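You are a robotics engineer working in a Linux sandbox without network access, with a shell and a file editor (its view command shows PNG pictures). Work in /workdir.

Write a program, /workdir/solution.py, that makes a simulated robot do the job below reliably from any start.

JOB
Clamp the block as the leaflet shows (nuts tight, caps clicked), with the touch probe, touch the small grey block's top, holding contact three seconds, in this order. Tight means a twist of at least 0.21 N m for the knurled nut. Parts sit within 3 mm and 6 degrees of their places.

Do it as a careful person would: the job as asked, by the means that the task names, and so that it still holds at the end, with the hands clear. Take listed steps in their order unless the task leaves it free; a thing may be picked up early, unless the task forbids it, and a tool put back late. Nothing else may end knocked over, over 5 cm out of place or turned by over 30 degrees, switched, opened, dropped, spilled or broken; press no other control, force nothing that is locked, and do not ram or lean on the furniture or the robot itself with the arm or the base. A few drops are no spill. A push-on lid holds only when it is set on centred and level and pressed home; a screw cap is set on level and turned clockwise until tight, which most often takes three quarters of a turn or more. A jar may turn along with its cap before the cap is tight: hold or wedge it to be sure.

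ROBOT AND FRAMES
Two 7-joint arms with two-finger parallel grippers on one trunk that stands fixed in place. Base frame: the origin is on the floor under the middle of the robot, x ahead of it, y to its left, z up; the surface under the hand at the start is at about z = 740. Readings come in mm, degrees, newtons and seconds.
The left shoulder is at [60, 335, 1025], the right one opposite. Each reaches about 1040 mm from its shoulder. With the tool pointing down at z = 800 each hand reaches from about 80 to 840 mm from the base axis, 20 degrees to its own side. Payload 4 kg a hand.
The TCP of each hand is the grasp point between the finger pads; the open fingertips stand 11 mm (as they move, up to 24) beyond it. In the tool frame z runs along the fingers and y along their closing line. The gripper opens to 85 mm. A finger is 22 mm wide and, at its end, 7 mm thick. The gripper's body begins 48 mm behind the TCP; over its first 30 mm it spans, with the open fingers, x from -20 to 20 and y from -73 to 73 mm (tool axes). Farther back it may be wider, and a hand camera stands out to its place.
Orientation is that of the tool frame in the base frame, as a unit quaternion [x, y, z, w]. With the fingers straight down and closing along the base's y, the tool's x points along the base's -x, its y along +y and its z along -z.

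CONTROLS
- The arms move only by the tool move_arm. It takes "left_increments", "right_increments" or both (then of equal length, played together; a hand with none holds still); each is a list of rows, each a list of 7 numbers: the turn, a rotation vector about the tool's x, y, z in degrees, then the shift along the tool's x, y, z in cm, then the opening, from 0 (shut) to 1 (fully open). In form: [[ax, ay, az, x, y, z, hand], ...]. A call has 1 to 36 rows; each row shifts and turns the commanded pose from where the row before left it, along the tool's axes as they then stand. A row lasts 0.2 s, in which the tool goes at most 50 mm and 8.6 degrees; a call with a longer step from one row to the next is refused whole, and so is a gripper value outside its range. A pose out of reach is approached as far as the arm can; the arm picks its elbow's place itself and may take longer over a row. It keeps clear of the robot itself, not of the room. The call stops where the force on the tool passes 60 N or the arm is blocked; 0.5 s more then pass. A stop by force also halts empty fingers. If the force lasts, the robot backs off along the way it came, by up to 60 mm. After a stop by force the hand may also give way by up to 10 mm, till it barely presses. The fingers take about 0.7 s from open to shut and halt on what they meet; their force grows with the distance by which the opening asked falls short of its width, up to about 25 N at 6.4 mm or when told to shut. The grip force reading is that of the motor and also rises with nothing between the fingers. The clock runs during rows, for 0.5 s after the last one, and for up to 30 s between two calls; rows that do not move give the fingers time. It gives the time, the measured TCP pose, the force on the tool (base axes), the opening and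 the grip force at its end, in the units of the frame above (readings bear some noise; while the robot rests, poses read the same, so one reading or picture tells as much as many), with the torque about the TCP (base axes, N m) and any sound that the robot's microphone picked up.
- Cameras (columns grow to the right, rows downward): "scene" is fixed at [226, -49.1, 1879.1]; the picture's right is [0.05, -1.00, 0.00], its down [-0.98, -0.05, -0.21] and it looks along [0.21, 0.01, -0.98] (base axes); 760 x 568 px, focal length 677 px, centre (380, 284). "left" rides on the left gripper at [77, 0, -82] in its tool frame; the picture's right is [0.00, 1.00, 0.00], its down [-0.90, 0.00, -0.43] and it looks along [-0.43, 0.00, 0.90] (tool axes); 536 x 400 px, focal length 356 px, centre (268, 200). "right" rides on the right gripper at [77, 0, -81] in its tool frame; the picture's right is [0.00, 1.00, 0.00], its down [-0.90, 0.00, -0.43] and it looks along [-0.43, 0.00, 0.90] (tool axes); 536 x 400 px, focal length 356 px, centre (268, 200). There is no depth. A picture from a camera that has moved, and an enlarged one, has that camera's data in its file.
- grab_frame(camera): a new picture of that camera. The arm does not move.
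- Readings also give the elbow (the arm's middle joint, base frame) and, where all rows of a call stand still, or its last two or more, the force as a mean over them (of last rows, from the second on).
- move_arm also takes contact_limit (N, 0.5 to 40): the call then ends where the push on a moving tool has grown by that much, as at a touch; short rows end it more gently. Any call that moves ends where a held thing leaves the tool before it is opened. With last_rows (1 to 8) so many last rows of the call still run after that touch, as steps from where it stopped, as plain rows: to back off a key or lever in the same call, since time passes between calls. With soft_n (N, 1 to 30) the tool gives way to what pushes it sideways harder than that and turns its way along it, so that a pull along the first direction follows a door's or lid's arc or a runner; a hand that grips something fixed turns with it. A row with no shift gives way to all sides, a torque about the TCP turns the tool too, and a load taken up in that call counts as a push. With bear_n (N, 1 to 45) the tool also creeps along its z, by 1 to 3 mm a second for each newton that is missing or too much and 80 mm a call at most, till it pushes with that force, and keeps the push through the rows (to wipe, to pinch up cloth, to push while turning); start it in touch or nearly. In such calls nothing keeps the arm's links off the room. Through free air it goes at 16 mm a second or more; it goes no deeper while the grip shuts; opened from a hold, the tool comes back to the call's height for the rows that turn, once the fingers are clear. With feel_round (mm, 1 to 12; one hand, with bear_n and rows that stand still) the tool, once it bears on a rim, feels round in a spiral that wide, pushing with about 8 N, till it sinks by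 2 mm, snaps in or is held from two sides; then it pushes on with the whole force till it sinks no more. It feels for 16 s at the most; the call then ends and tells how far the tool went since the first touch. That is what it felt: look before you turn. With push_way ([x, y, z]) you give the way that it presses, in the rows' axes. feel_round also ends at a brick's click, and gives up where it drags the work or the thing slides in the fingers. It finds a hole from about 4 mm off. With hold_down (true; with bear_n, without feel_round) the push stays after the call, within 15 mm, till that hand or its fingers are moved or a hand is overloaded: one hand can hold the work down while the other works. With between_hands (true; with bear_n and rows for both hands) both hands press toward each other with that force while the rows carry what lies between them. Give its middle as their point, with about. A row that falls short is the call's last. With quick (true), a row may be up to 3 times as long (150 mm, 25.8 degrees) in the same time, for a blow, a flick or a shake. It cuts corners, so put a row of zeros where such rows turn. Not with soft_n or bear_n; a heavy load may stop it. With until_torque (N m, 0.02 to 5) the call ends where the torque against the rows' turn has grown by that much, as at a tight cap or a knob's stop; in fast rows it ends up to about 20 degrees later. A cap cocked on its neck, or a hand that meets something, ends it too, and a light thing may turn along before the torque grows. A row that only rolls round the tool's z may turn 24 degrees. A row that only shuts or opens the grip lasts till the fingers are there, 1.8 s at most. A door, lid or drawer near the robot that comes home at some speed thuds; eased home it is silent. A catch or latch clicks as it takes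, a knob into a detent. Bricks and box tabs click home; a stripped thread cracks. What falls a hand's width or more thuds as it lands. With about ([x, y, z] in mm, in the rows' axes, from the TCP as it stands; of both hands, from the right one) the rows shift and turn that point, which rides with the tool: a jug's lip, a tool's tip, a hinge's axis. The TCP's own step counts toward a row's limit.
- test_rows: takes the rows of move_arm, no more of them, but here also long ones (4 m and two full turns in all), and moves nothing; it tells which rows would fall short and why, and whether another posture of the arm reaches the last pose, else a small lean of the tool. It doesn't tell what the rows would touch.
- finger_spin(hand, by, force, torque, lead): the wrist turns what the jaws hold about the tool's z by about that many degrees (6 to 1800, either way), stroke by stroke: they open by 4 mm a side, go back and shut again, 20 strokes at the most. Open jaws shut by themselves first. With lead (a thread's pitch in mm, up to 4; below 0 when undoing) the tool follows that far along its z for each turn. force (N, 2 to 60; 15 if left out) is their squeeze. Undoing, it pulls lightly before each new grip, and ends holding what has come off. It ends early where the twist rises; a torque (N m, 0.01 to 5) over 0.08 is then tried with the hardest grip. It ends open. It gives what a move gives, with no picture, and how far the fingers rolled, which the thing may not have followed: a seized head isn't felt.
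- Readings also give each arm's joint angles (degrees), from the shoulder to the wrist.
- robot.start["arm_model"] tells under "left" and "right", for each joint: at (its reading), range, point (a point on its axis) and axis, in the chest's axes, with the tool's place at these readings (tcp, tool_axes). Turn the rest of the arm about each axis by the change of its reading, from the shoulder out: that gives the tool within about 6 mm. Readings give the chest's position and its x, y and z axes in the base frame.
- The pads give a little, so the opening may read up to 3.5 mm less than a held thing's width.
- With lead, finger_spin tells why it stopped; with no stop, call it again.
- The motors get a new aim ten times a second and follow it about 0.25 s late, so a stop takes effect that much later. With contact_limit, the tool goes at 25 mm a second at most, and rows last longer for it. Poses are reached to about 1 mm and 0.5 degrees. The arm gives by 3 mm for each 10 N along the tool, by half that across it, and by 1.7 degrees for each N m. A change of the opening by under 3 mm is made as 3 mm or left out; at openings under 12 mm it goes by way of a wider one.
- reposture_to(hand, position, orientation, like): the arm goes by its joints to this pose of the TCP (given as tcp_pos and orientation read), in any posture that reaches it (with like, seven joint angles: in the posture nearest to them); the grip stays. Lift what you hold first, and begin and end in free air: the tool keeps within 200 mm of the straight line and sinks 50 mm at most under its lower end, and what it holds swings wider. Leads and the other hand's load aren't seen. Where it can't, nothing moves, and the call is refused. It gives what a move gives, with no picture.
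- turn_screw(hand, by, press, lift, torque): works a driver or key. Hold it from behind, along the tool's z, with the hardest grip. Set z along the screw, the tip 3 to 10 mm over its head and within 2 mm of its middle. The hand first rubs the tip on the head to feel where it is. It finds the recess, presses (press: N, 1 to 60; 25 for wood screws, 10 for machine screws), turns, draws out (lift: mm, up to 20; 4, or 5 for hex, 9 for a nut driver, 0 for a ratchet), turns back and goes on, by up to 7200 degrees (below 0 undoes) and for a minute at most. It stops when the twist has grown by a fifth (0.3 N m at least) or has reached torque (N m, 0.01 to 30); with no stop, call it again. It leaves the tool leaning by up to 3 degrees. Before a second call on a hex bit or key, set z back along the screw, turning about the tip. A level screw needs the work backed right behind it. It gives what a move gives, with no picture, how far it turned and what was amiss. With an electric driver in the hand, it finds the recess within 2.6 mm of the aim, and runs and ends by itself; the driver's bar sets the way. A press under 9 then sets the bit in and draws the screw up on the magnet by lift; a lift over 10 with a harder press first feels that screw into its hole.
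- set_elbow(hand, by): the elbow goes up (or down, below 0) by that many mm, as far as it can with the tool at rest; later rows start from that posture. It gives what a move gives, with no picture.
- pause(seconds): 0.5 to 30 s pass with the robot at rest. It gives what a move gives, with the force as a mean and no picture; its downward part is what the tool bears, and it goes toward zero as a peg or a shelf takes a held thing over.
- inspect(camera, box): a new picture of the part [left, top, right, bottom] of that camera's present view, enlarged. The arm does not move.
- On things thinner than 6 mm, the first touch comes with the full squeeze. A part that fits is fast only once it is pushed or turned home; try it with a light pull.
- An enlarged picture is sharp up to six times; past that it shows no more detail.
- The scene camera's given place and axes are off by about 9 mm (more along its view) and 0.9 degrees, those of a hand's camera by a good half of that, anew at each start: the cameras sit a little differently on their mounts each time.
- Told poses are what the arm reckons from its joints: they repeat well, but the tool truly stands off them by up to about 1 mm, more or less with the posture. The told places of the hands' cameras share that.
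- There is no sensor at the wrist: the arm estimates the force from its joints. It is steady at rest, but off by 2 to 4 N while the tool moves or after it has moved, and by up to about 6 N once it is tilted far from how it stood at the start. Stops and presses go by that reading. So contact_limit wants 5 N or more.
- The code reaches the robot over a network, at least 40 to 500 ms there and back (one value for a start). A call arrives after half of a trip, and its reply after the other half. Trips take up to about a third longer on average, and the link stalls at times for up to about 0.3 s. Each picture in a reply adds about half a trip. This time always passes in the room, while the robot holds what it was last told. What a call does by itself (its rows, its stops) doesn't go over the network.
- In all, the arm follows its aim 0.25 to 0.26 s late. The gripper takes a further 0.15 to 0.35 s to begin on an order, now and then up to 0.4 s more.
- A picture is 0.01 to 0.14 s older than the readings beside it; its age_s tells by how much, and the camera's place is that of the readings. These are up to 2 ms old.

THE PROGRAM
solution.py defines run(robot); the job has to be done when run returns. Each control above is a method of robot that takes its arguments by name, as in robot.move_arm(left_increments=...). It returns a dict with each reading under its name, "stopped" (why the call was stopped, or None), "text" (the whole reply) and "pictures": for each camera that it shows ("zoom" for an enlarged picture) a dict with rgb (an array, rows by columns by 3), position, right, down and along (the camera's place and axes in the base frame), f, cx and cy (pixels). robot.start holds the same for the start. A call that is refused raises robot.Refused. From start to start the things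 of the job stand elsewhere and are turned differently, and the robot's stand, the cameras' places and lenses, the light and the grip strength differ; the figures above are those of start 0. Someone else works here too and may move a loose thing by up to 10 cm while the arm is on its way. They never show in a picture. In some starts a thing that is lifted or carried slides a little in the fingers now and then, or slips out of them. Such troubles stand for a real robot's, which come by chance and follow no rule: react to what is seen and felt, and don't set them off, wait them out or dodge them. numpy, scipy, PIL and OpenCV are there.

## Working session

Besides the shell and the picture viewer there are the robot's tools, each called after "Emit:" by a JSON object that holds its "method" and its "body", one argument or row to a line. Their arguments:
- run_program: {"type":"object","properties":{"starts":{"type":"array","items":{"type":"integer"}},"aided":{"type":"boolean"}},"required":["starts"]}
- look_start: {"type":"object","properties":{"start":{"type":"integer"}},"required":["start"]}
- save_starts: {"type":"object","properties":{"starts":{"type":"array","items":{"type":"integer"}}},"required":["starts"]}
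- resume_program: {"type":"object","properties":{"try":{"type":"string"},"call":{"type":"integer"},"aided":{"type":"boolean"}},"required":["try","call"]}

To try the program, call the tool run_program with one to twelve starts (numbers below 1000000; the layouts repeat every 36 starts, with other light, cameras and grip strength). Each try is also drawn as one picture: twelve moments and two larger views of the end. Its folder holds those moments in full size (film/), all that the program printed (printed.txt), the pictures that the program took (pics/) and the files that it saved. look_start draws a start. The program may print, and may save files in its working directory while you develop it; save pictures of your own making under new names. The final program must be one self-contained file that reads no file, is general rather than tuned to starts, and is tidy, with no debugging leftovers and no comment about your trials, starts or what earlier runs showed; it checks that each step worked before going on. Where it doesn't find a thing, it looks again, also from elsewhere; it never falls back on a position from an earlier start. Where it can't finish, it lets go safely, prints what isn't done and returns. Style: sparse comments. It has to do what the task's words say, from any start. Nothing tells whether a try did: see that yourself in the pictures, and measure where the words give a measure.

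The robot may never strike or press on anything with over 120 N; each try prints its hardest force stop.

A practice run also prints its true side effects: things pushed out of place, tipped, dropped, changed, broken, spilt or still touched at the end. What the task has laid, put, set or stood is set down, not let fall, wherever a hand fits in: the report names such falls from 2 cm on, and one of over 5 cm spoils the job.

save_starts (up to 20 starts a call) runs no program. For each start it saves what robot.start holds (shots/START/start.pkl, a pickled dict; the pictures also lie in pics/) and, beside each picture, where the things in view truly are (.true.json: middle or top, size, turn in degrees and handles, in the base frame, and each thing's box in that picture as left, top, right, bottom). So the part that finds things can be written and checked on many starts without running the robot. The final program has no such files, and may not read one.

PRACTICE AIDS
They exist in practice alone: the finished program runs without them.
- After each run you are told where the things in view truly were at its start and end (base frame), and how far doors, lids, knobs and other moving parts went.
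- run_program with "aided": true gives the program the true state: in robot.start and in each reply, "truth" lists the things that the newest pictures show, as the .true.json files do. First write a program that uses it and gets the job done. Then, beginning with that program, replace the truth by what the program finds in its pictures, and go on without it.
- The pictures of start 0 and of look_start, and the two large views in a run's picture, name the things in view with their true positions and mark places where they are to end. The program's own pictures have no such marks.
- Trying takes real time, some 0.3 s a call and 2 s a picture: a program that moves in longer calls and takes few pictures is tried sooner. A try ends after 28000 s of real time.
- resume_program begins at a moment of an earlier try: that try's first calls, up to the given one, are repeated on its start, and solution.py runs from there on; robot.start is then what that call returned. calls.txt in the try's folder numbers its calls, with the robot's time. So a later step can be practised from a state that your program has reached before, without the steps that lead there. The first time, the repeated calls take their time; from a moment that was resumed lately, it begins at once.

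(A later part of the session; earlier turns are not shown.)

```bash
cd /workdir; cat src/d_plate.py src/e_fit.py src/g_hand.py
```

```text
# ---------------------------------------------------------------- the fixture plate

def dark_spots(view, grid, z):
    """How much each cell of a level grid looks like a hole, from 0 to 1."""
    light = np.log(view.level(view.light, grid, z) + 8)
    wide, core = disc(8 / grid.step).astype(np.uint8), disc(3 / grid.step)
    depth = cv2.filter2D(cv2.morphologyEx(light, cv2.MORPH_CLOSE, wide) - light, -1, core / core.sum())
    return np.clip(depth, 0, 0.6) / 0.6 * cv2.erode(view.level(view.free, grid, z), wide)


def find_plate(view):
    """The plate's pose from the lattice of its holes, and the share of holes that agree."""
    z = BENCH_Z + PLATE_THICKNESS
    grid = Grid((200, -500), (950, 600), 2.0)
    dark = dark_spots(view, grid, z)
    dark = (dark + cv2.dilate(dark, np.ones((3, 3), np.uint8))) / 2
    between = np.array([(i * PITCH, j * PITCH, 0) for i in np.arange(-1.5, 2) for j in np.arange(-2.5, 3)])
    n = int(130 / grid.step)
    best = (-1, None)
    for yaw in np.arange(-30, 30.1, 1.5):
        lattice = np.zeros((2 * n + 1, 2 * n + 1), np.float32)
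        for spots, weight in ((HOLES, 1), (between, -1)):
            cells = np.round(spots @ turn(Z, yaw).T / grid.step).astype(int) + n
            lattice[cells[:, 0], cells[:, 1]] = weight / len(HOLES)
        score = cv2.filter2D(dark, -1, lattice, borderType=cv2.BORDER_CONSTANT)
        cell = np.unravel_index(score.argmax(), score.shape)
        if score[cell] > best[0]:
            best = (score[cell], pose([*grid.place(cell), z], turn(Z, yaw)))
    return best[1], best[0]


def snap_to_lattice(view, plate):
    """The plate's pose moved by less than half a pitch so that it meets the holes of this view."""
    grid = Grid(plate[:2, 3] - 160, plate[:2, 3] + 160, 1.0)
    dark = dark_spots(view, grid, plate[2, 3])
    moves = np.array([(i, j, 0) for i in range(-16, 17) for j in range(-16, 17)])
    best = (-1, plate)
    for yaw in (0, -1, 1, -2, 2):
        guess = plate @ pose(rot=turn(Z, yaw))
        cells = np.round(grid.cell(apply(guess, HOLES) + moves[:, None])).astype(int)
        score = dark[cells[..., 0], cells[..., 1]].sum(1)
        if score.max() > best[0] + 0.1:
            best = (score.max(), shifted(guess, moves[score > score.max() - 0.2].mean(0)))
    return best[1]


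def hole_pixel(view, centre):
    """Where the rim of the hole near centre is in the picture, or None if it is covered."""
    spokes, radii = circle(24), np.arange(2.0, 9.01, 0.125)
    for _ in range(3):
        pixels = view.project(centre + spokes[:, None] * radii[:, None])
        if not view.shows(pixels).all():
            return None
        profile = view.sample(pixels, view.light)
        slope = ndimage.gaussian_filter1d(profile, 5 / max(view.scale(centre), 1), axis=1, order=1)
        weight = np.maximum(slope - 0.6 * slope.max(1, keepdims=True), 0) + 1e-9
        rim = weight @ radii / weight.sum(1)
        fit = np.linalg.lstsq(np.c_[spokes[:, :2], np.ones(24)], rim, rcond=None)[0]
        centre = centre + [fit[0], fit[1], 0]
    rough = np.abs(rim - np.c_[spokes[:, :2], np.ones(24)] @ fit).max()
    if rough > 0.6 or abs(fit[2] - HOLE_RADIUS) > 0.8 or profile[:, :8].mean() > 0.75 * profile[:, -8:].mean():
        return None
    return view.project(centre)


def plate_holes(view, plate):
    found = [(hole, hole_pixel(view, apply(plate, hole))) for hole in HOLES]
    found = [(hole, pixel) for hole, pixel in found if pixel is not None]
    return np.array([f[0] for f in found]).reshape(-1, 3), np.array([f[1] for f in found]).reshape(-1, 2)


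def calibrate(views, plate):
    """The camera's correction on its mount and the plate's pose, from views of the plate's holes."""
    state = np.r_[np.zeros(6), plate[:3, 3], heading(plate[:3, 0])]
    for first in (True, False):
        seen = []
        for view in views:
            view.correct(nudge(state[:6]))
            guess = pose(state[6:9], turn(Z, state[9]))
            holes, pixels = plate_holes(view, snap_to_lattice(view, guess) if first else guess)
            if len(holes) >= 6:
                seen.append((view, holes, pixels))
        if len(seen) < 4:
            return None

        def residuals(x):
            fix, where, out = nudge(x[:6]), pose(x[6:9], turn(Z, x[9])), [0.02 * x[:3]]
            for view, holes, pixels in seen:
                view.correct(fix)
                out.append(((view.project(apply(where, holes)) - pixels) / view.scale(x[6:9])).ravel())
            return np.concatenate(out)
        result = least_squares(residuals, state, loss="soft_l1", f_scale=0.4)
        state = result.x
    if np.std(result.fun) > 0.7:
        return None
    return nudge(state[:6]), pose(state[6:9], turn(Z, state[9]))



def plate_error(view, plate):
    """How far from its place the plate's holes appear in a view, or None if too few show."""
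    holes, pixels = plate_holes(view, plate)
    if len(holes) < 3:
        return None
    points = apply(plate, holes)

    def residuals(move):
        return np.r_[((view.project(points + move) - pixels) / view.scale(points)[:, None]).ravel(), 0.2 * move[2]]
    return least_squares(residuals, np.zeros(3), loss="soft_l1", f_scale=0.2).x


# ---------------------------------------------------------------- fitting shapes to pictures

LOOSE = (20, 20, 20, 30, 30, 30)
LEVEL = (20, 20, 20, 0, 0, 30)
STANDING = (20, 20, 0.03, 0, 0, 30)


def edge_lines(view, where, edges):
    """Points, pixels, picture normals and lengths as seen, of edge samples."""
    points = apply(where, edges[:, :3])
    pixels = view.project(points)
    along = view.project(points + 0.1 * edges[:, 3:6] @ where[:3, :3].T) - pixels
    size = np.linalg.norm(along, axis=1) + 1e-9
    normals = along[:, ::-1] * [1, -1] / size[:, None]
    return points, pixels, normals, edges[:, 12] * size * 10 / view.scale(points)


def unhidden(points, view, others):
    clear = view.shows(view.project(points))
    if others and len(points):
        centre = points.mean(0)
        sight, spread = unit(centre - view.eye), np.linalg.norm(points - centre, axis=1).max()
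        middles = np.array([other.middle for other in others]) - view.eye
        for other, off in zip(others, np.linalg.norm(np.cross(middles, sight), axis=1)):
            if off < other.shape.radius + spread:
                clear &= ~other.blocks(points - 0.7 * sight, view.eye)
    return clear


def edge_offsets(view, pixels, normals, reach, soft):
    """For each edge sample, how many pixels along its normal the picture's edge lies, and its strength."""
    step = max(0.5, reach / 12)
    span = np.arange(-np.ceil(reach / step) - 3, np.ceil(reach / step) + 4) * step
    profile = view.sample(pixels[:, None] + normals[:, None] * span[:, None], view.contrast)
    slope = ndimage.gaussian_filter1d(profile, max(1.0, soft / step), axis=1, order=1)
    strength = np.linalg.norm(slope, axis=2) * max(step, soft)
    inner = strength[:, 1:-1]
    peaks = (inner >= strength[:, :-2]) & (inner > strength[:, 2:])
    worth = peaks * inner * np.exp(-(span[1:-1] / reach) ** 2)
    at, rows = worth.argmax(1) + 1, np.arange(len(pixels))
    before, top, after = strength[rows, at - 1], strength[rows, at], strength[rows, at + 1]
    shift = np.clip(0.5 * (before - after) / np.minimum(before - 2 * top + after, -1e-6), -0.5, 0.5)
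    return span[at] + shift * step, top * peaks[rows, at - 1]


def refine(thing, views, others=(), reaches=(3, 2, 1.2, 0.7, 0.5), slack=LOOSE, axes=np.eye(3)):
    """The pose that lays the thing's edges on those of the pictures.

    slack tells how far its middle may go along the given axes and how far it may turn about them.
    """
    shape, where, moved = thing.shape, thing.pose, np.zeros(6)
    prior = 1 / np.maximum(slack, 1e-3) ** 2
    views = [view.around(thing.middle, shape.radius + 8) for view in views]
    for reach in reaches:
        middle, rows = apply(where, shape.middle), []
        for view in views:
            edges = shape.seen_from(apply(inverse(where), view.eye))[0]
            points, pixels, normals, lengths = edge_lines(view, where, edges)
            scale = view.scale(middle)
            offsets, strength = edge_offsets(view, pixels, normals, max(2.0, reach * scale), view.softness)
            planes = np.c_[normals, np.sum(normals * (view.centre - pixels), 1) / view.f] @ view.pose[:3, :3].T
            error = 0.1 + 0.5 / scale
            weights = unhidden(points, view, others) * lengths * edges[:, 13] / shape.spacing / (1 + (0.03 / (strength + 1e-6)) ** 2)
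            rows.append(np.c_[planes @ axes, np.radians(np.cross(points - middle, planes)) @ axes,
                              offsets / view.scale(points), weights / error ** 2,
                              np.full(len(points), max(0.4 * reach, 0.6 / scale))])
        rows = np.concatenate(rows)
        jacobian, offsets, weights, tolerance = rows[:, :6], *rows[:, 6:].T
        step = np.zeros(6)
        for widen in (2, 1.4, 1, 1):
            trust = weights / (1 + ((offsets - jacobian @ step) / (widen * tolerance)) ** 2) ** 2 / 4
            step = np.linalg.solve(jacobian.T * trust @ jacobian + np.diag(prior),
                                   jacobian.T @ (trust * offsets) - prior * moved)
        moved += step
        where = pose(middle + axes @ step[:3], from_rotvec(axes @ step[3:])) @ shifted(where, -middle)
    return Thing(shape, where)


class Witness:
    """One picture's evidence for a shape near a point, with edges blurred for a search in steps of that many mm."""

    WAYS = np.array([[np.cos(a), np.sin(a)] for a in np.arange(8) * np.pi / 4], np.float32)

    def __init__(self, view, shape, point, reach, step=0.0):
        self.shape, self.rough = shape, step > 0
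        self.view = view = view.around(point, shape.radius + reach, 2.4 / step if step else min(2.0, 90 / shape.radius))
        ways = view.edge_ways(max(0.7, 0.7 * step * view.scale(point)))
        edges = (np.tensordot(self.WAYS, ways, 1) - np.float32(0.3)) * view.free
        layers = np.concatenate([edges, [view.evidence(colour) for colour in shape.colours], [view.free]])
        self.margin = int(2 * reach * view.scale(point)) + 2
        self.layers = np.pad(layers, [(0, 0)] + [(2 * self.margin,) * 2] * 2)

    def template(self, where, others=()):
        """For the shape at where: its middle, and the layers, places and weights of its samples."""
        view, shape = self.view, self.shape
        middle = apply(where, shape.middle)
        sight = unit(view.eye - middle) @ where[:3, :3]
        edges, faces = (shape.seen_along(tuple(np.round(sight * 8))) if self.rough
                        else shape.seen_from(apply(inverse(where), view.eye)))
        if others:
            edges, faces = (rows[unhidden(apply(where, rows[:, :3]), view, others)] for rows in (edges, faces))
        _, pixels, normals, lengths = edge_lines(view, where, edges)
        ways = np.round(np.arctan2(normals[:, 1], normals[:, 0]) * 8 / np.pi) % 8
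        areas = np.maximum(faces[:, 3:6] @ sight, 0) * 2.5 * shape.spacing ** 2 / shape.radius
        pixels = np.concatenate([pixels, view.project(apply(where, faces[:, :3]))])
        pixels = np.round(np.clip(pixels, -self.margin, view.size + self.margin - 1)) + 2 * self.margin
        return (middle, np.concatenate([ways, 8 + faces[:, 6]]).astype(int), (pixels @ [1, self.layers.shape[2]]).astype(int),
                np.concatenate([lengths * edges[:, 13], areas]).astype(np.float32))

    def weigh(self, where, moves):
        """The evidence, in mm of edge, for the shape at where shifted by each of the moves."""
        middle, layers, places, weights = self.template(where)
        shifts = np.round(np.clip(self.view.project(middle + moves) - self.view.project(middle), -self.margin, self.margin))
        shifts, same = np.unique((shifts @ [1, self.layers.shape[2]]).astype(int), return_inverse=True)
        return (self.layers.take(layers * self.layers[0].size + places + shifts[:, None]) @ weights)[same]

    def verdict(self, where, others):
        """The evidence for the shape at where, and the most there could be."""
        _, layers, places, weights = self.template(where, others)
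        return (self.layers.take(layers * self.layers[0].size + places) @ weights,
                self.layers[-1].take(places) @ (weights * np.where(layers < 8, 0.7, 1)))


def best_views(views, point, radius, count):
    """The views that show most of the place round point, from ways as different as can be."""
    rim = point + radius * np.r_[circle(8), [[0, 0, 0]] * 4]
    worth = {view: view.shows(view.project(rim)).mean() * min(view.scale(point), 2) ** 0.5 for view in views}
    chosen = []
    while len(chosen) < count and worth and max(worth.values()) > 0.1:
        chosen.append(max(worth, key=worth.get))
        del worth[chosen[-1]]
        for view in worth:
            worth[view] *= min(1, 0.3 + angle(view.eye - point, chosen[-1].eye - point) / 30)
    return chosen


def judge(thing, witnesses, others=()):
    score, most = np.sum([witness.verdict(thing.pose, others) for witness in witnesses], 0)
    thing.match, thing.score = score / (most + thing.shape.radius), score / len(witnesses)
    return thing


def scan(shape, views, point, rotations, spread, step):
    """For each rotation the best place for the shape's middle near point, the likeliest first."""
    witnesses = [Witness(view, shape, point, max(spread) + 2, step) for view in views]
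    moves = np.array(list(itertools.product(*[np.arange(-(r // step), r // step + 1) * step for r in spread])))
    found = []
    for rot in rotations:
        where = pose(point - rot @ shape.middle, rot)
        score = sum(witness.weigh(where, moves) for witness in witnesses) / len(views)
        found.append(Thing(shape, shifted(where, moves[score.argmax()])))
        found[-1].score = score.max()
    return sorted(found, key=lambda thing: -thing.score)


def levelled(thing):
    """The thing turned about its middle so that its z is plumb."""
    up = Z if thing.tilt < 90 else -Z
    return Thing(thing.shape, pose(thing.middle, swing(thing.pose[:3, 2], up)) @ shifted(thing.pose, -thing.middle))


def polish(guesses, views, tries, ground, others=(), reach=4.0):
    """The best of some unlike guesses once they are refined; a thing is likelier to stand level and to rest on the ground."""
    shape, fits = guesses[0].shape, []
    witnesses = [Witness(view, shape, guesses[0].middle, 16) for view in views]
    parts = [witness.view for witness in witnesses]
    reaches = np.array([1, 0.7, 0.5, 0.35, 0.25]) * reach

    def enter(thing, bonus):
        judge(thing, witnesses, others)
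        credit = bonus - 0.04 * np.clip(abs(ground.under(thing)) - 1.5, 0, 8)
        thing.score += credit * abs(thing.score)
        thing.match += credit * abs(thing.match)
        fits.append(thing)
    for _ in range(tries):
        if guesses:
            guess = guesses[0]
            guesses = [other for other in guesses if turned(shape, other.pose, guess.pose) > 32]
            if abs(guess.pose[2, 2]) > 0.85:
                level = refine(levelled(guess), parts, others, reaches[:3], LEVEL)
                drop = ground.under(level)
                if abs(drop) < 9:
                    level = refine(Thing(shape, shifted(level.pose, -drop * Z)), parts, others, reaches[1:], STANDING)
                enter(level, 0.08)
            if abs(guess.pose[2, 2]) < 0.999 or shape.turns:
                enter(refine(guess, parts, others, reaches), 0.0)
    return max(fits, key=lambda thing: thing.score)


def turned(shape, one, other):
    """The angle between two poses of a shape, its symmetries aside."""
    if shape.turns == 0:
        between = angle(one[:3, 2], other[:3, 2])
        return min(between, 180 - between) if shape in (BUSH, WASHER) else between
    return min(apart(one @ pose(rot=turn(Z, 360 * k / shape.turns)), other)[1] for k in range(shape.turns))


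@lru_cache(maxsize=None)
def attitudes(shape):
    """Rotations from which a fit finds any way that the shape may lie."""
    if shape is PROBE:
        return [turn(Z, yaw) @ turn(Y, 90 + pitch) @ turn(Z, roll)
                for yaw in range(0, 360, 12) for pitch in (0, -15, 15) for roll in (0, 90)]
    if shape.turns:
        leans = [np.eye(3)] + [turn(axis, 13 * way) for axis in (X, Y) for way in (-1, 1)] * (shape in (BLOCK, STRAP))
        return [turn(Z, yaw) @ lean for yaw in range(0, 360 // shape.turns, 10) for lean in leans]
    rings = [(0, 1), (25, 8), (48, 14), (72, 20), (90, 24), (110, 16), (132, 12), (155, 8), (180, 1)]
    rings = rings[:{HOLDER: 1, BUSH: 5, WASHER: 3}.get(shape)]
    return [turn(Z, 360 * k / count) @ turn(Y, tilt) for tilt, count in rings for k in range(count)]


# ---------------------------------------------------------------- the gripper

CAMERA_TILT = 25.55
MOUNT = pose((77.0, 0.0, -81.4), turn(Y, -CAMERA_TILT) @ turn(Z, 90))
FULL_GAP = 85.0
PAD_WIDTH = 22.0


def fingertip(gap):
    """How far the fingertips stand beyond the TCP at this opening."""
    return 24.4 - 57.15 + np.sqrt(57.15 ** 2 - (gap / 2 - 5.2) ** 2)


def finger_pieces(gap):
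    tip, pieces = fingertip(gap), []
    pad = [(0, 0, 11), (7, 0, 11), (11, 7, 11), (13.5, 24, 11), (14, 38, 11), (0, 38, 11)]
    link = [(0, 37, 14), (15, 36, 14), (28, 43, 19.5), (33, 52, 19.5), (0, 50, 19.5)]
    for side in (-1, 1):
        for section, extra in ((pad, []), (link, [(max(65, 59 + gap / 6), -62, 19.5), (20, -62, 19.5)])):
            rows = [(gap / 2 + out, tip - back, half) for out, back, half in section] + extra
            pieces.append(Piece("black", np.array([(x * half, side * y, z) for y, z, half in rows for x in (-1, 1)])))
    return pieces


@lru_cache(maxsize=None)
def fingers(gap):
    return Shape("fingers", finger_pieces(gap), spacing=2.3)


HAND_BODY = Shape("hand", [
    box("black", (-20, 20), (-73, 73), (-85, -62)), box("black", (-20, 20), (-40, 40), (-105, -47)),
    box("black", (-57, -20), (-20, 20), (-118, -81)), lathe("black", (-150, 40), (-90, 40), sides=12),
    prism("black", [(30, -118), (66, -93), (88, -81), (98, -103), (75, -118)], (-24, 24)),
    box("black", (30, 78), (-46, 46), (-168, -136)), lathe("black", (-340, 60), (-150, 50), sides=12)], spacing=7)
```

```bash
cd /workdir; cat src/h_arm.py src/i_bench.py
```

```text
# ---------------------------------------------------------------- arms

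class Mishap(Exception):
    """A step did not go as meant; the work can go on from a new look."""


class Chain:
    """An arm as shoulder, elbow and wrist, with the elbow straight up.

    Its angles are the wrist's bearing, the bends of shoulder and elbow, and the wrist's twist, bend and roll.
    """

    def __init__(self, start, side):
        model = start["arm_model"][side]
        shoulder, elbow, wrist = np.array(model["point"])[[1, 3, 5]]
        links = np.array([elbow - shoulder, wrist - elbow, model["tcp"] - wrist])
        axes = np.array(model["axis"])
        self.shoulder = apply(pose(start["chest position"], np.array(start["chest axes"]).T), shoulder)
        self.upper, self.fore, self.hand = np.linalg.norm(links, axis=1)
        self.signs = np.sign([axes[0, 2], 1, 1, axes[4] @ links[1], 1, axes[6] @ links[2]])

    def angles(self, tools):
        tools = np.reshape(tools, (-1, 4, 4))
        wrist = tools[:, :3, 3] - self.hand * tools[:, :3, 2] - self.shoulder
        reach, bearing = np.linalg.norm(wrist, axis=1), np.arctan2(wrist[:, 1], wrist[:, 0])
        bend = np.arccos(np.clip((reach ** 2 - self.upper ** 2 - self.fore ** 2) / (2 * self.upper * self.fore), -1, 1))
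        lean = np.arccos(wrist[:, 2] / reach) - np.arctan2(self.fore * np.sin(bend), self.upper + self.fore * np.cos(bend))
        rot = Rotation.from_euler("ZY", np.c_[bearing, lean + bend]).inv().as_matrix() @ tools[:, :3, :3]
        return np.degrees(np.c_[bearing, lean, bend, np.arctan2(rot[:, 1, 2], rot[:, 0, 2]),
                                np.arccos(np.clip(rot[:, 2, 2], -1, 1)), np.arctan2(-rot[:, 2, 1], rot[:, 2, 0])])

    def joints(self, tool):
        return np.insert(self.angles(tool)[0] * self.signs, 2, 0)

    def strain(self, tools):
        """How awkward each pose is for the arm; infinite where it is out of reach."""
        _, _, elbow, twist, bend, roll = np.abs(self.angles(tools)).T
        across = -np.sign(self.shoulder[1]) * np.reshape(tools, (-1, 4, 4))[:, 1, 3]
        within = (elbow > 13) & (elbow < 135) & (twist < 115) & (bend > 12) & (bend < 108) & (roll < 152) & (across < 240)
        return np.where(within, 2 * ramp(elbow, 35, 13) + 2 * ramp(bend, 30, 12) + ramp(twist, 45, 115)
                        + (roll / 120) ** 2 + 3 * ramp(across, 80, 240), np.inf)

    def turning(self, start, end, shares):
        """Rotations between two poses that keep the wrist within its range."""
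        first, last = self.angles([start, end])
        a = first + np.outer(shares, last - first)
        rot = Rotation.from_euler("ZY", np.c_[a[:, 0], a[:, 1] + a[:, 2]], degrees=True)
        return (rot * Rotation.from_euler("ZYZ", a[:, 3:] + [0, 0, 180], degrees=True)).as_matrix()


def waypoints(start, targets, step, degrees):
    path = [start]
    for target in targets:
        origin = path[-1]
        distance, rotation = apart(origin, target)
        count = max(1, int(np.ceil(max(distance / step, rotation / degrees))))
        path += [blend(origin, target, (i + 1) / count) for i in range(count)]
    return path


def looking(point, distance, yaw=0.0, lean=0.0):
    """The tool pose whose camera sees point from that distance, leaning toward the heading yaw."""
    rot = turn(Z, yaw) @ turn(Y, lean - CAMERA_TILT) @ downward(0) @ MOUNT[:3, :3]
    return pose(point - distance * rot[:, 2], rot) @ inverse(MOUNT)


class Arm:
    """One arm with its hand camera. Its poses are given in the frame that its pictures agree on."""

    def __init__(self, robot, side):
        self.robot, self.side = robot, side
        self.sign = 1 if side == "left" else -1
        self.chain = Chain(robot.start, side)
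        self.lens = robot.start["pictures"][side]
        self.fix, self.shift, self.offsets = np.eye(4), np.zeros(3), []
        self.mat = mat_tone(self.lens["rgb"])
        self.read(robot.start)
        self.resync()
        self.opening = min(self.gap, FULL_GAP)
        self.settled, self.missed, self.load = True, (0, 0), None

    def read(self, reply):
        def get(name):
            return np.array(reply[f"{self.side}_{name}"], float)
        self.reply = reply
        self.told = pose(get("tcp_pos"), Rotation.from_quat(get("orientation")).as_matrix())
        self.force, self.torque, self.gap = get("contact_force"), get("ft_torque"), float(get("finger_gap"))
        return reply

    def call(self, control, **options):
        """Runs a control that leaves the arm wherever it ends."""
        self.read(getattr(self.robot, control)(hand=self.side, **options))
        self.resync()
        return self.reply

    @property
    def offset(self):
        return self.shift + (np.mean(self.offsets[-30:], 0) if self.offsets else 0)

    @property
    def now(self):
        return shifted(self.told, self.offset)

    @property
    def aim(self):
        return shifted(self.told_aim, self.offset)

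    def resync(self):
        self.told_aim = self.told.copy()

    def on_track(self):
        return self.missed[0] < 6 and self.missed[1] < 1.5

    def glide(self, *targets, step=45.0, degrees=8.0, gap=None, rest=0, **options):
        """Moves in straight lines through targets; returns why it was stopped, or None."""
        if gap is not None:
            self.opening = float(np.clip(gap, 0, FULL_GAP))
        path = waypoints(self.aim, targets or [self.aim], step, degrees)
        path += [path[-1]] * rest
        steps = [inverse(a) @ b for a, b in zip(path, path[1:])]
        rows = [[*map(float, to_rotvec(m[:3, :3])), *map(float, m[:3, 3] / 10), self.opening / FULL_GAP] for m in steps]
        self.settled = rest > 0 or not targets
        for first in range(0, len(rows), 36):
            reply = self.read(self.robot.move_arm(**{f"{self.side}_increments": rows[first:first + 36]}, **options))
            self.told_aim = shifted(path[min(first + 36, len(rows))], -self.offset)
            if reply["stopped"]:
                self.resync()
                return reply["stopped"]
        if "bear_n" in options:
            self.resync()
        elif rest and not options:
            self.missed = apart(self.told, self.told_aim)
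            self.told_aim = blend(self.told_aim, self.told, 0.7 if self.on_track() else 1.0)
        return None

    def reposture(self, target):
        told = shifted(target, -self.offset)
        try:
            self.call("reposture_to", position=told[:3, 3].tolist(), like=self.chain.joints(target).tolist(),
                      orientation=Rotation.from_matrix(told[:3, :3]).as_quat().tolist())
        except self.robot.Refused as refusal:
            raise Mishap(f"the {self.side} arm cannot get there: {refusal}")
        self.settled = False

    def camera(self):
        """A blank view from the hand's camera, for telling what would be seen where."""
        told = shifted(self.now, -self.shift) @ MOUNT
        blank = dict(self.lens, position=told[:3, 3], right=told[:3, 0], down=told[:3, 1], along=told[:3, 2])
        return View(blank, self.fix, self.shift)

    def look(self, point=None, radius=0.0):
        """A picture from the hand's camera, enlarged round point if one is given."""
        if not self.settled:
            self.glide()
        if point is None:
            picture = self.robot.grab_frame(camera=self.side)["pictures"][self.side]
        else:
            whole = self.camera()
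            half = np.clip(radius * whole.scale(point) / whole.size[1], 1 / 12, 0.5) * whole.size
            middle = np.clip(whole.project(point), half, whole.size - half)
            box = [int(round(v)) for v in (*(middle - half), *(middle + half))]
            picture = self.robot.inspect(camera=self.side, box=box)["pictures"]["zoom"]
        view = View(picture)
        view.gap = self.gap
        self.offsets.append((view.told @ inverse(MOUNT))[:3, 3] - self.told[:3, 3])
        return self.adopt(view)

    def adopt(self, view):
        """Gives a view what is known of this camera, and masks the fingers in it."""
        view.correct(self.fix, self.shift)
        view.mat = self.mat
        view.free[:] = 1
        strike([view], [Thing(fingers(round(view.gap, 1)), shifted(view.told @ inverse(MOUNT), self.shift))], 3)
        return view


# ---------------------------------------------------------------- what is on the bench

STOCK = {COPPER: 1, PROBE: 1, BLOCK: 1, STRAP: 2, WASHER: 2, POST: 2, BUSH: 2, CAP: 2, NUT: 2, PIN: 4}
FAMILIES = [("copper", (COPPER,)), ("gold", (PROBE,)), ("grey", (BLOCK,)), ("blue", (STRAP,)), ("steel", (WASHER,)),
            ("red", (POST,)), ("gold", (BUSH, CAP)), ("black", (PIN, NUT))]
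FAMILY = {shape: family for _, family in FAMILIES for shape in family}
SURE = {BLOCK: 1.0, PROBE: 0.4, COPPER: 0.45, STRAP: 0.5, PIN: 0.5, CAP: 0.6}
BOARD_LEAN = 30.0
BOARD_HEIGHT = 270.0


def vote(views, images, grid, z):
    """The mean of the images over the views that see each cell at height z."""
    total = sum(view.level(image * view.free, grid, z) for view, image in zip(views, images))
    return total / (sum(view.level(view.free, grid, z) for view in views) + 0.3)


def peaks(image, radius, count, least):
    rows, columns = np.nonzero((image >= cv2.dilate(image, disc(radius).astype(np.uint8))) & (image > least))
    order = np.argsort(-image[rows, columns])[:count]
    return list(zip(rows[order], columns[order]))


class Bench:
    """The fixture plate, the furniture, the parts that are built in and the loose ones, as the pictures show them."""

    def __init__(self, plate, views):
        self.plate = plate
        centre = plate[:2, 3]
        self.area = Grid((max(centre[0] - 340, 240), centre[1] - 400), centre + (330, 440), 3.0)
        self.furniture = [Thing(PLATE, plate)] + [Thing(STUD, plate @ pose((0, 2 * PITCH * way, 0))) for way in (1, -1)]
        self.boards = find_boards([view.halved() for view in views], plate)
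        self.clutter = Relief([], Grid(self.area.low - (0, 150), centre + (360, 590), 4.0))
        self.parts, self.built, self.leads = [], [], []
        strike(views, self.boards)
        self.recognise(views, {COPPER: 1})
        self.find_furniture(views)
        self.sort_out(views)

    def sort_out(self, views):
        """Looks through views of the whole bench for the parts that are missing."""
        for view in views:
            self.mark_furniture(view)
        strike(views, self.boards + self.built + self.parts)
        self.leads = []
        self.recognise(views, {shape: self.lacks(shape) for shape in STOCK})

    def lacks(self, shape):
        return STOCK[shape] - sum(thing.shape is shape for thing in self.parts + self.built)

    def around(self, point, distance, but=()):
        """The things that come within about that distance of point, seen from above."""
        return [thing for thing in self.furniture + self.built + self.parts + self.boards if thing not in but
                and np.linalg.norm((thing.middle - point)[:2]) < distance + thing.shape.radius]

    def relief(self, point, reach, step, but=()):
        grid = Grid(point[:2] - reach, point[:2] + reach, step)
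        relief = Relief(self.around(point, 1.2 * reach, but), grid)
        relief.heights = np.maximum(relief.heights, self.clutter.at(grid.points(0)))
        return relief

    def ground(self, point, but=()):
        """What a thing near point can rest on."""
        things = [thing for thing in self.around(point, 100, but) if thing.shape not in (STUD, PEG)]
        ground = Relief([thing for thing in things if thing in self.furniture], Grid(point[:2] - 120, point[:2] + 120, 1.0))
        ground.drill(self.holes())
        for thing in things:
            for piece in thing.shape.solids if thing not in self.furniture else []:
                ground.add(piece, thing.pose)
        return ground.widened(-2)

    def free_spots(self, part):
        """Two places on the bare bench with room for a part and a hand, near the middle."""
        hub = np.array([self.plate[0, 3] - 170, self.plate[1, 3] / 2, BENCH_Z])
        relief = self.relief(hub, 400, 5.0, [part])
        points = relief.grid.points(BENCH_Z)
        bare = (relief.heights < BENCH_Z + 1) & (points[..., 0] > 270) & (np.abs(points[..., 1] - self.plate[1, 3]) < 350)
        room = 5 * ndimage.distance_transform_edt(np.pad(bare, 1))[1:-1, 1:-1] - part.shape.radius
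        worth = np.where(room > 6, 100 + np.minimum(room, 60) - 0.15 * np.linalg.norm(points - hub, axis=2), 0)
        return [relief.grid.place(cell) for cell in peaks(worth.astype(np.float32), 10, 2, 0)]

    def find_clutter(self, views):
        """Whatever else stands about, as high as no picture shows the bare bench through it."""
        views = [view.halved() for view in views]
        strike(views, self.furniture + self.parts + self.built, 2)
        grid = self.clutter.grid
        standing = grid.points(0)[..., 0] > 260
        for z in BENCH_Z + np.arange(3, 105, 9):
            seen = sum(view.level(view.free, grid, z) for view in views)
            bare = sum(view.level(view.likeness("floor") * view.free, grid, z) for view in views)
            standing = ndimage.binary_opening(standing & (seen > 0.9) & (bare < 0.6), disc(3))
            self.clutter.heights[standing] = z + 9

    def find_furniture(self, views):
        """The two racks and the probe's holder, each by its size among the grey things beside the plate."""
        small = [view.halved() for view in views]
        for shape, size in ((RACK, (176, 172)), (RAILS, (144, 128)), (HOLDER, (50, 50))):
            images = [view.likeness("grey") * ~view.outline(self.furniture, 1) for view in small]
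            grey = vote(small, images, self.area, BENCH_Z + 8)
            for part in self.parts:
                cv2.fillConvexPoly(grey, cv2.convexHull(self.area.cell(part.corners)[:, ::-1].astype(np.int32)), 0.7)
            cells = np.round(np.array(size[::-1]) / self.area.step).astype(int)
            turns = [self.plate[:3, :3] @ turn(Z, 90 * k) for k in range(4 // shape.turns if shape.turns else 1)]
            for cell in peaks(1.6 * cv2.blur(grey, cells) - cv2.blur(grey, cells + 12), 8, 5, 0.1):
                point = np.r_[self.area.place(cell), BENCH_Z + shape.middle[2]]
                chosen = best_views(views, point, 0.6 * shape.radius, 4)
                if not chosen:
                    continue
                thing = scan(shape, chosen, point, turns, (24, 24, 0), 3.0)[0]
                thing = refine(thing, chosen, reaches=(4, 3, 2), slack=(20, 20, 0, 0, 0, 10))
                if judge(thing, [Witness(view, shape, thing.middle, 2) for view in chosen]).match > 0.33:
                    self.furniture.append(thing)
                    if shape is RACK:
                        self.furniture += [Thing(PEG, thing.pose @ pose(np.add(at, 18 * Z))) for at in RACK_PEGS]
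                        self.furniture += [Thing(BOSS, thing.pose @ pose(np.add(at, 18 * Z))) for at in RACK_PEGS[:2]]
                    break

    def holes(self):
        racks = [thing.pose for thing in self.furniture if thing.shape is RACK]
        return [self.plate @ pose(at) for at in HOLES] + [rack @ pose(np.add(at, 18 * Z)) for rack in racks for at in RACK_HOLES]

    def mark_furniture(self, view):
        dark = [Thing(HOLE, where) for where in self.holes()] + [thing for thing in self.furniture if thing.shape is HOLDER]
        light = np.log(cv2.blur(view.light, (3, 3)) + 4) - float(view.mat.mean())
        view.plain = np.maximum(view.outline(self.furniture, 1) * ramp(light, -0.55, -0.35), view.outline(dark, 1))

    def blobs(self, shape, colour, views, grid):
        """Places where a colour shows in a patch of about the shape's size, each with its strength; lines count less."""
        images = [np.maximum(view.evidence(colour), 0) for view in views]
        if colour == "steel":
            images = [image * ~view.outline(self.furniture[:1], 1) for view, image in zip(views, images)]
        size = {COPPER: 14, BLOCK: 14, STRAP: 6, PROBE: 7}.get(shape, 4) / grid.step
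        heights, worth = BENCH_Z + np.array([7, 14, 21, 28, 35] + [48] * (shape is PROBE)), []
        for z in heights:
            votes = vote(views, images, grid, z)
            if shape not in (COPPER, BLOCK, STRAP):
                lines = [cv2.morphologyEx(votes, cv2.MORPH_OPEN, np.ones(box, np.uint8)) for box in ((1, 23), (23, 1))]
                votes -= 0.6 * np.maximum(*lines)
            worth.append(cv2.GaussianBlur(votes, (0, 0), size) - 0.6 * cv2.GaussianBlur(votes, (0, 0), 3 * size))
        best, level = np.max(worth, 0), np.argmax(worth, 0)
        return [(np.r_[grid.place(cell), heights[level[cell]]], best[cell])
                for cell in peaks(best, max(2 * size, 3), 6 if shape.turns else 50, 0.04)]

    def fit_blob(self, shapes, views, point):
        """The best fit to a blob; of a small part, only as it stands upright."""
        chosen = best_views(views, point, 30 if shapes[0].turns else 12, 3 if shapes[0].turns else 4)
        if not chosen:
            return None
        if shapes[0].turns:
            rough = sketch(shapes[0], chosen, point)
            return self.fit_near(rough, best_views(views, rough.middle, 30, 5) or chosen)
        guesses = [scan(shape, chosen, point, [np.eye(3)], (6, 6, 8), 2.0)[0] for shape in shapes]
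        fits = [polish([guess], chosen, 1, self.ground(point), self.around(point, 40))
                for guess in guesses if guess.score > 1.5 * guess.shape.radius]
        return max(fits, key=lambda thing: thing.score, default=None)

    def fit_near(self, guess, views):
        """The best fit of a large part that lies about as guessed, or end for end."""
        shape, axis = guess.shape, 2 if guess.shape is PROBE else 0
        ways = [rot for rot in attitudes(shape) if abs(rot[:2, axis] @ unit(guess.pose[:2, axis])) > 0.92
                and (shape is not PROBE or rot[:, 2] @ guess.pose[:3, 2] > 0)]
        return polish(scan(shape, views, guess.middle, ways, (9, 9, 9), 3.0), views, 2,
                      self.ground(guess.middle, [guess]), self.around(guess.middle, 80, [guess]), 6.0)

    def fit_any_way(self, shapes, views, point, but=()):
        """The best fit of any of some round shapes near point, whatever way it lies."""
        ground, others = self.ground(point, but), self.around(point, 50, but)
        fits = [polish(scan(shape, views, point, attitudes(shape), (4, 4, 6), 2.0), views, 4, ground, others) for shape in shapes]
        return max(fits, key=lambda thing: thing.score)

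    def recognise(self, views, wanted, grid=None):
        """Adds what is surely there of the wanted parts and strikes it from the views; keeps other blobs as leads."""
        small = [view.halved() for view in views]
        for colour, family in FAMILIES:
            count, new, leads = sum(wanted.get(shape, 0) for shape in family), [], []
            for point, strength in self.blobs(family[0], colour, small, grid or self.area) if count else []:
                if len(new) == count or any(thing.distance(point) < 4 for thing in new):
                    continue
                thing = self.fit_blob(family, views, point)
                sure = thing and thing.match > SURE.get(thing.shape, 0.66) and wanted.get(thing.shape, 0) > 0
                if sure and not any(overlap(thing, other) for other in new + self.parts + self.built):
                    new.append(thing)
                else:
                    leads.append((strength + (max(thing.match - 0.2, 0) if thing else 0), family, point))
            strike(views + small, new)
            self.parts += new
            self.leads += [lead for lead in leads if len(new) < count and all(thing.distance(lead[2]) > 4 for thing in new)]
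        self.leads.sort(key=lambda lead: -lead[0])


def sketch(shape, views, point):
    """A first guess at a large part from a point in its coloured patch."""
    if shape is PROBE:
        fits = [scan(shape, views, point - 49 * ways[0][:, 2], ways, (4, 4, 8), 4.0)[0]
                for ways in np.reshape(attitudes(shape), (-1, 6, 3, 3))[:, ::2]]
        return max(fits, key=lambda thing: thing.score)
    level = [rot for rot in attitudes(shape) if rot[2, 2] > 0.999]
    if shape is BLOCK:
        return scan(shape, views, np.r_[point[:2], BENCH_Z + 38], level, (40, 40, 8), 4.0)[0]
    return scan(shape, views, point, level, (28, 28, 4), 4.0)[0]


def find_boards(views, plate):
    """The boards that lean back behind the plate, from where their paper begins."""
    grid = Grid(plate[:2, 3] + (100, -700), plate[:2, 3] + (420, 750), 3.0)
    paper = vote(views, [view.likeness("paper") for view in views], grid, BENCH_Z) > 0.35
    paper = cv2.morphologyEx(paper.astype(np.uint8), cv2.MORPH_CLOSE, disc(2).astype(np.uint8))
    labels, count = ndimage.label(paper)
    boards = []
    for label in range(1, count + 1):
        mask = labels == label
        columns = np.nonzero(mask.any(0))[0]
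        if mask.sum() * grid.step ** 2 < 4000 or len(columns) < 20:
            continue
        front = grid.place(np.c_[mask.argmax(0)[columns], columns])
        pairs = [(a, b) for a, b in itertools.combinations(front[::4], 2) if abs(b[0] - a[0]) < 0.3 * (b[1] - a[1])]
        edge = max((front[np.abs((front - a) @ unit((b - a)[::-1] * [1, -1])) < 4] for a, b in pairs), key=len, default=front)
        line, ends = np.polyfit(edge[:, 1], edge[:, 0], 1), edge[[0, -1], 1]
        where = pose((np.polyval(line, ends.mean()), ends.mean(), BENCH_Z), turn(Z, -np.degrees(np.arctan(line[0]))))
        depth, half = BOARD_HEIGHT * np.tan(np.radians(BOARD_LEAN)), (ends[1] - ends[0]) / 2 + 8
        side = [(-2, 0), (depth, BOARD_HEIGHT), (depth + 60, BOARD_HEIGHT), (depth + 60, 0)]
        boards.append(Thing(Shape("board", [prism("paper", side, (-half, half))]), where))
    return boards


def overlap(one, other):
    """Whether two things take up the same room."""
    for a, b in ((one, other), (other, one)):
        points = apply(inverse(b.pose) @ a.pose, 0.8 * a.shape.faces[:, :3] + 0.2 * a.shape.middle)
        if np.mean(b.shape.distance(points) < -1) > 0.08:
            return True
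    return False
```

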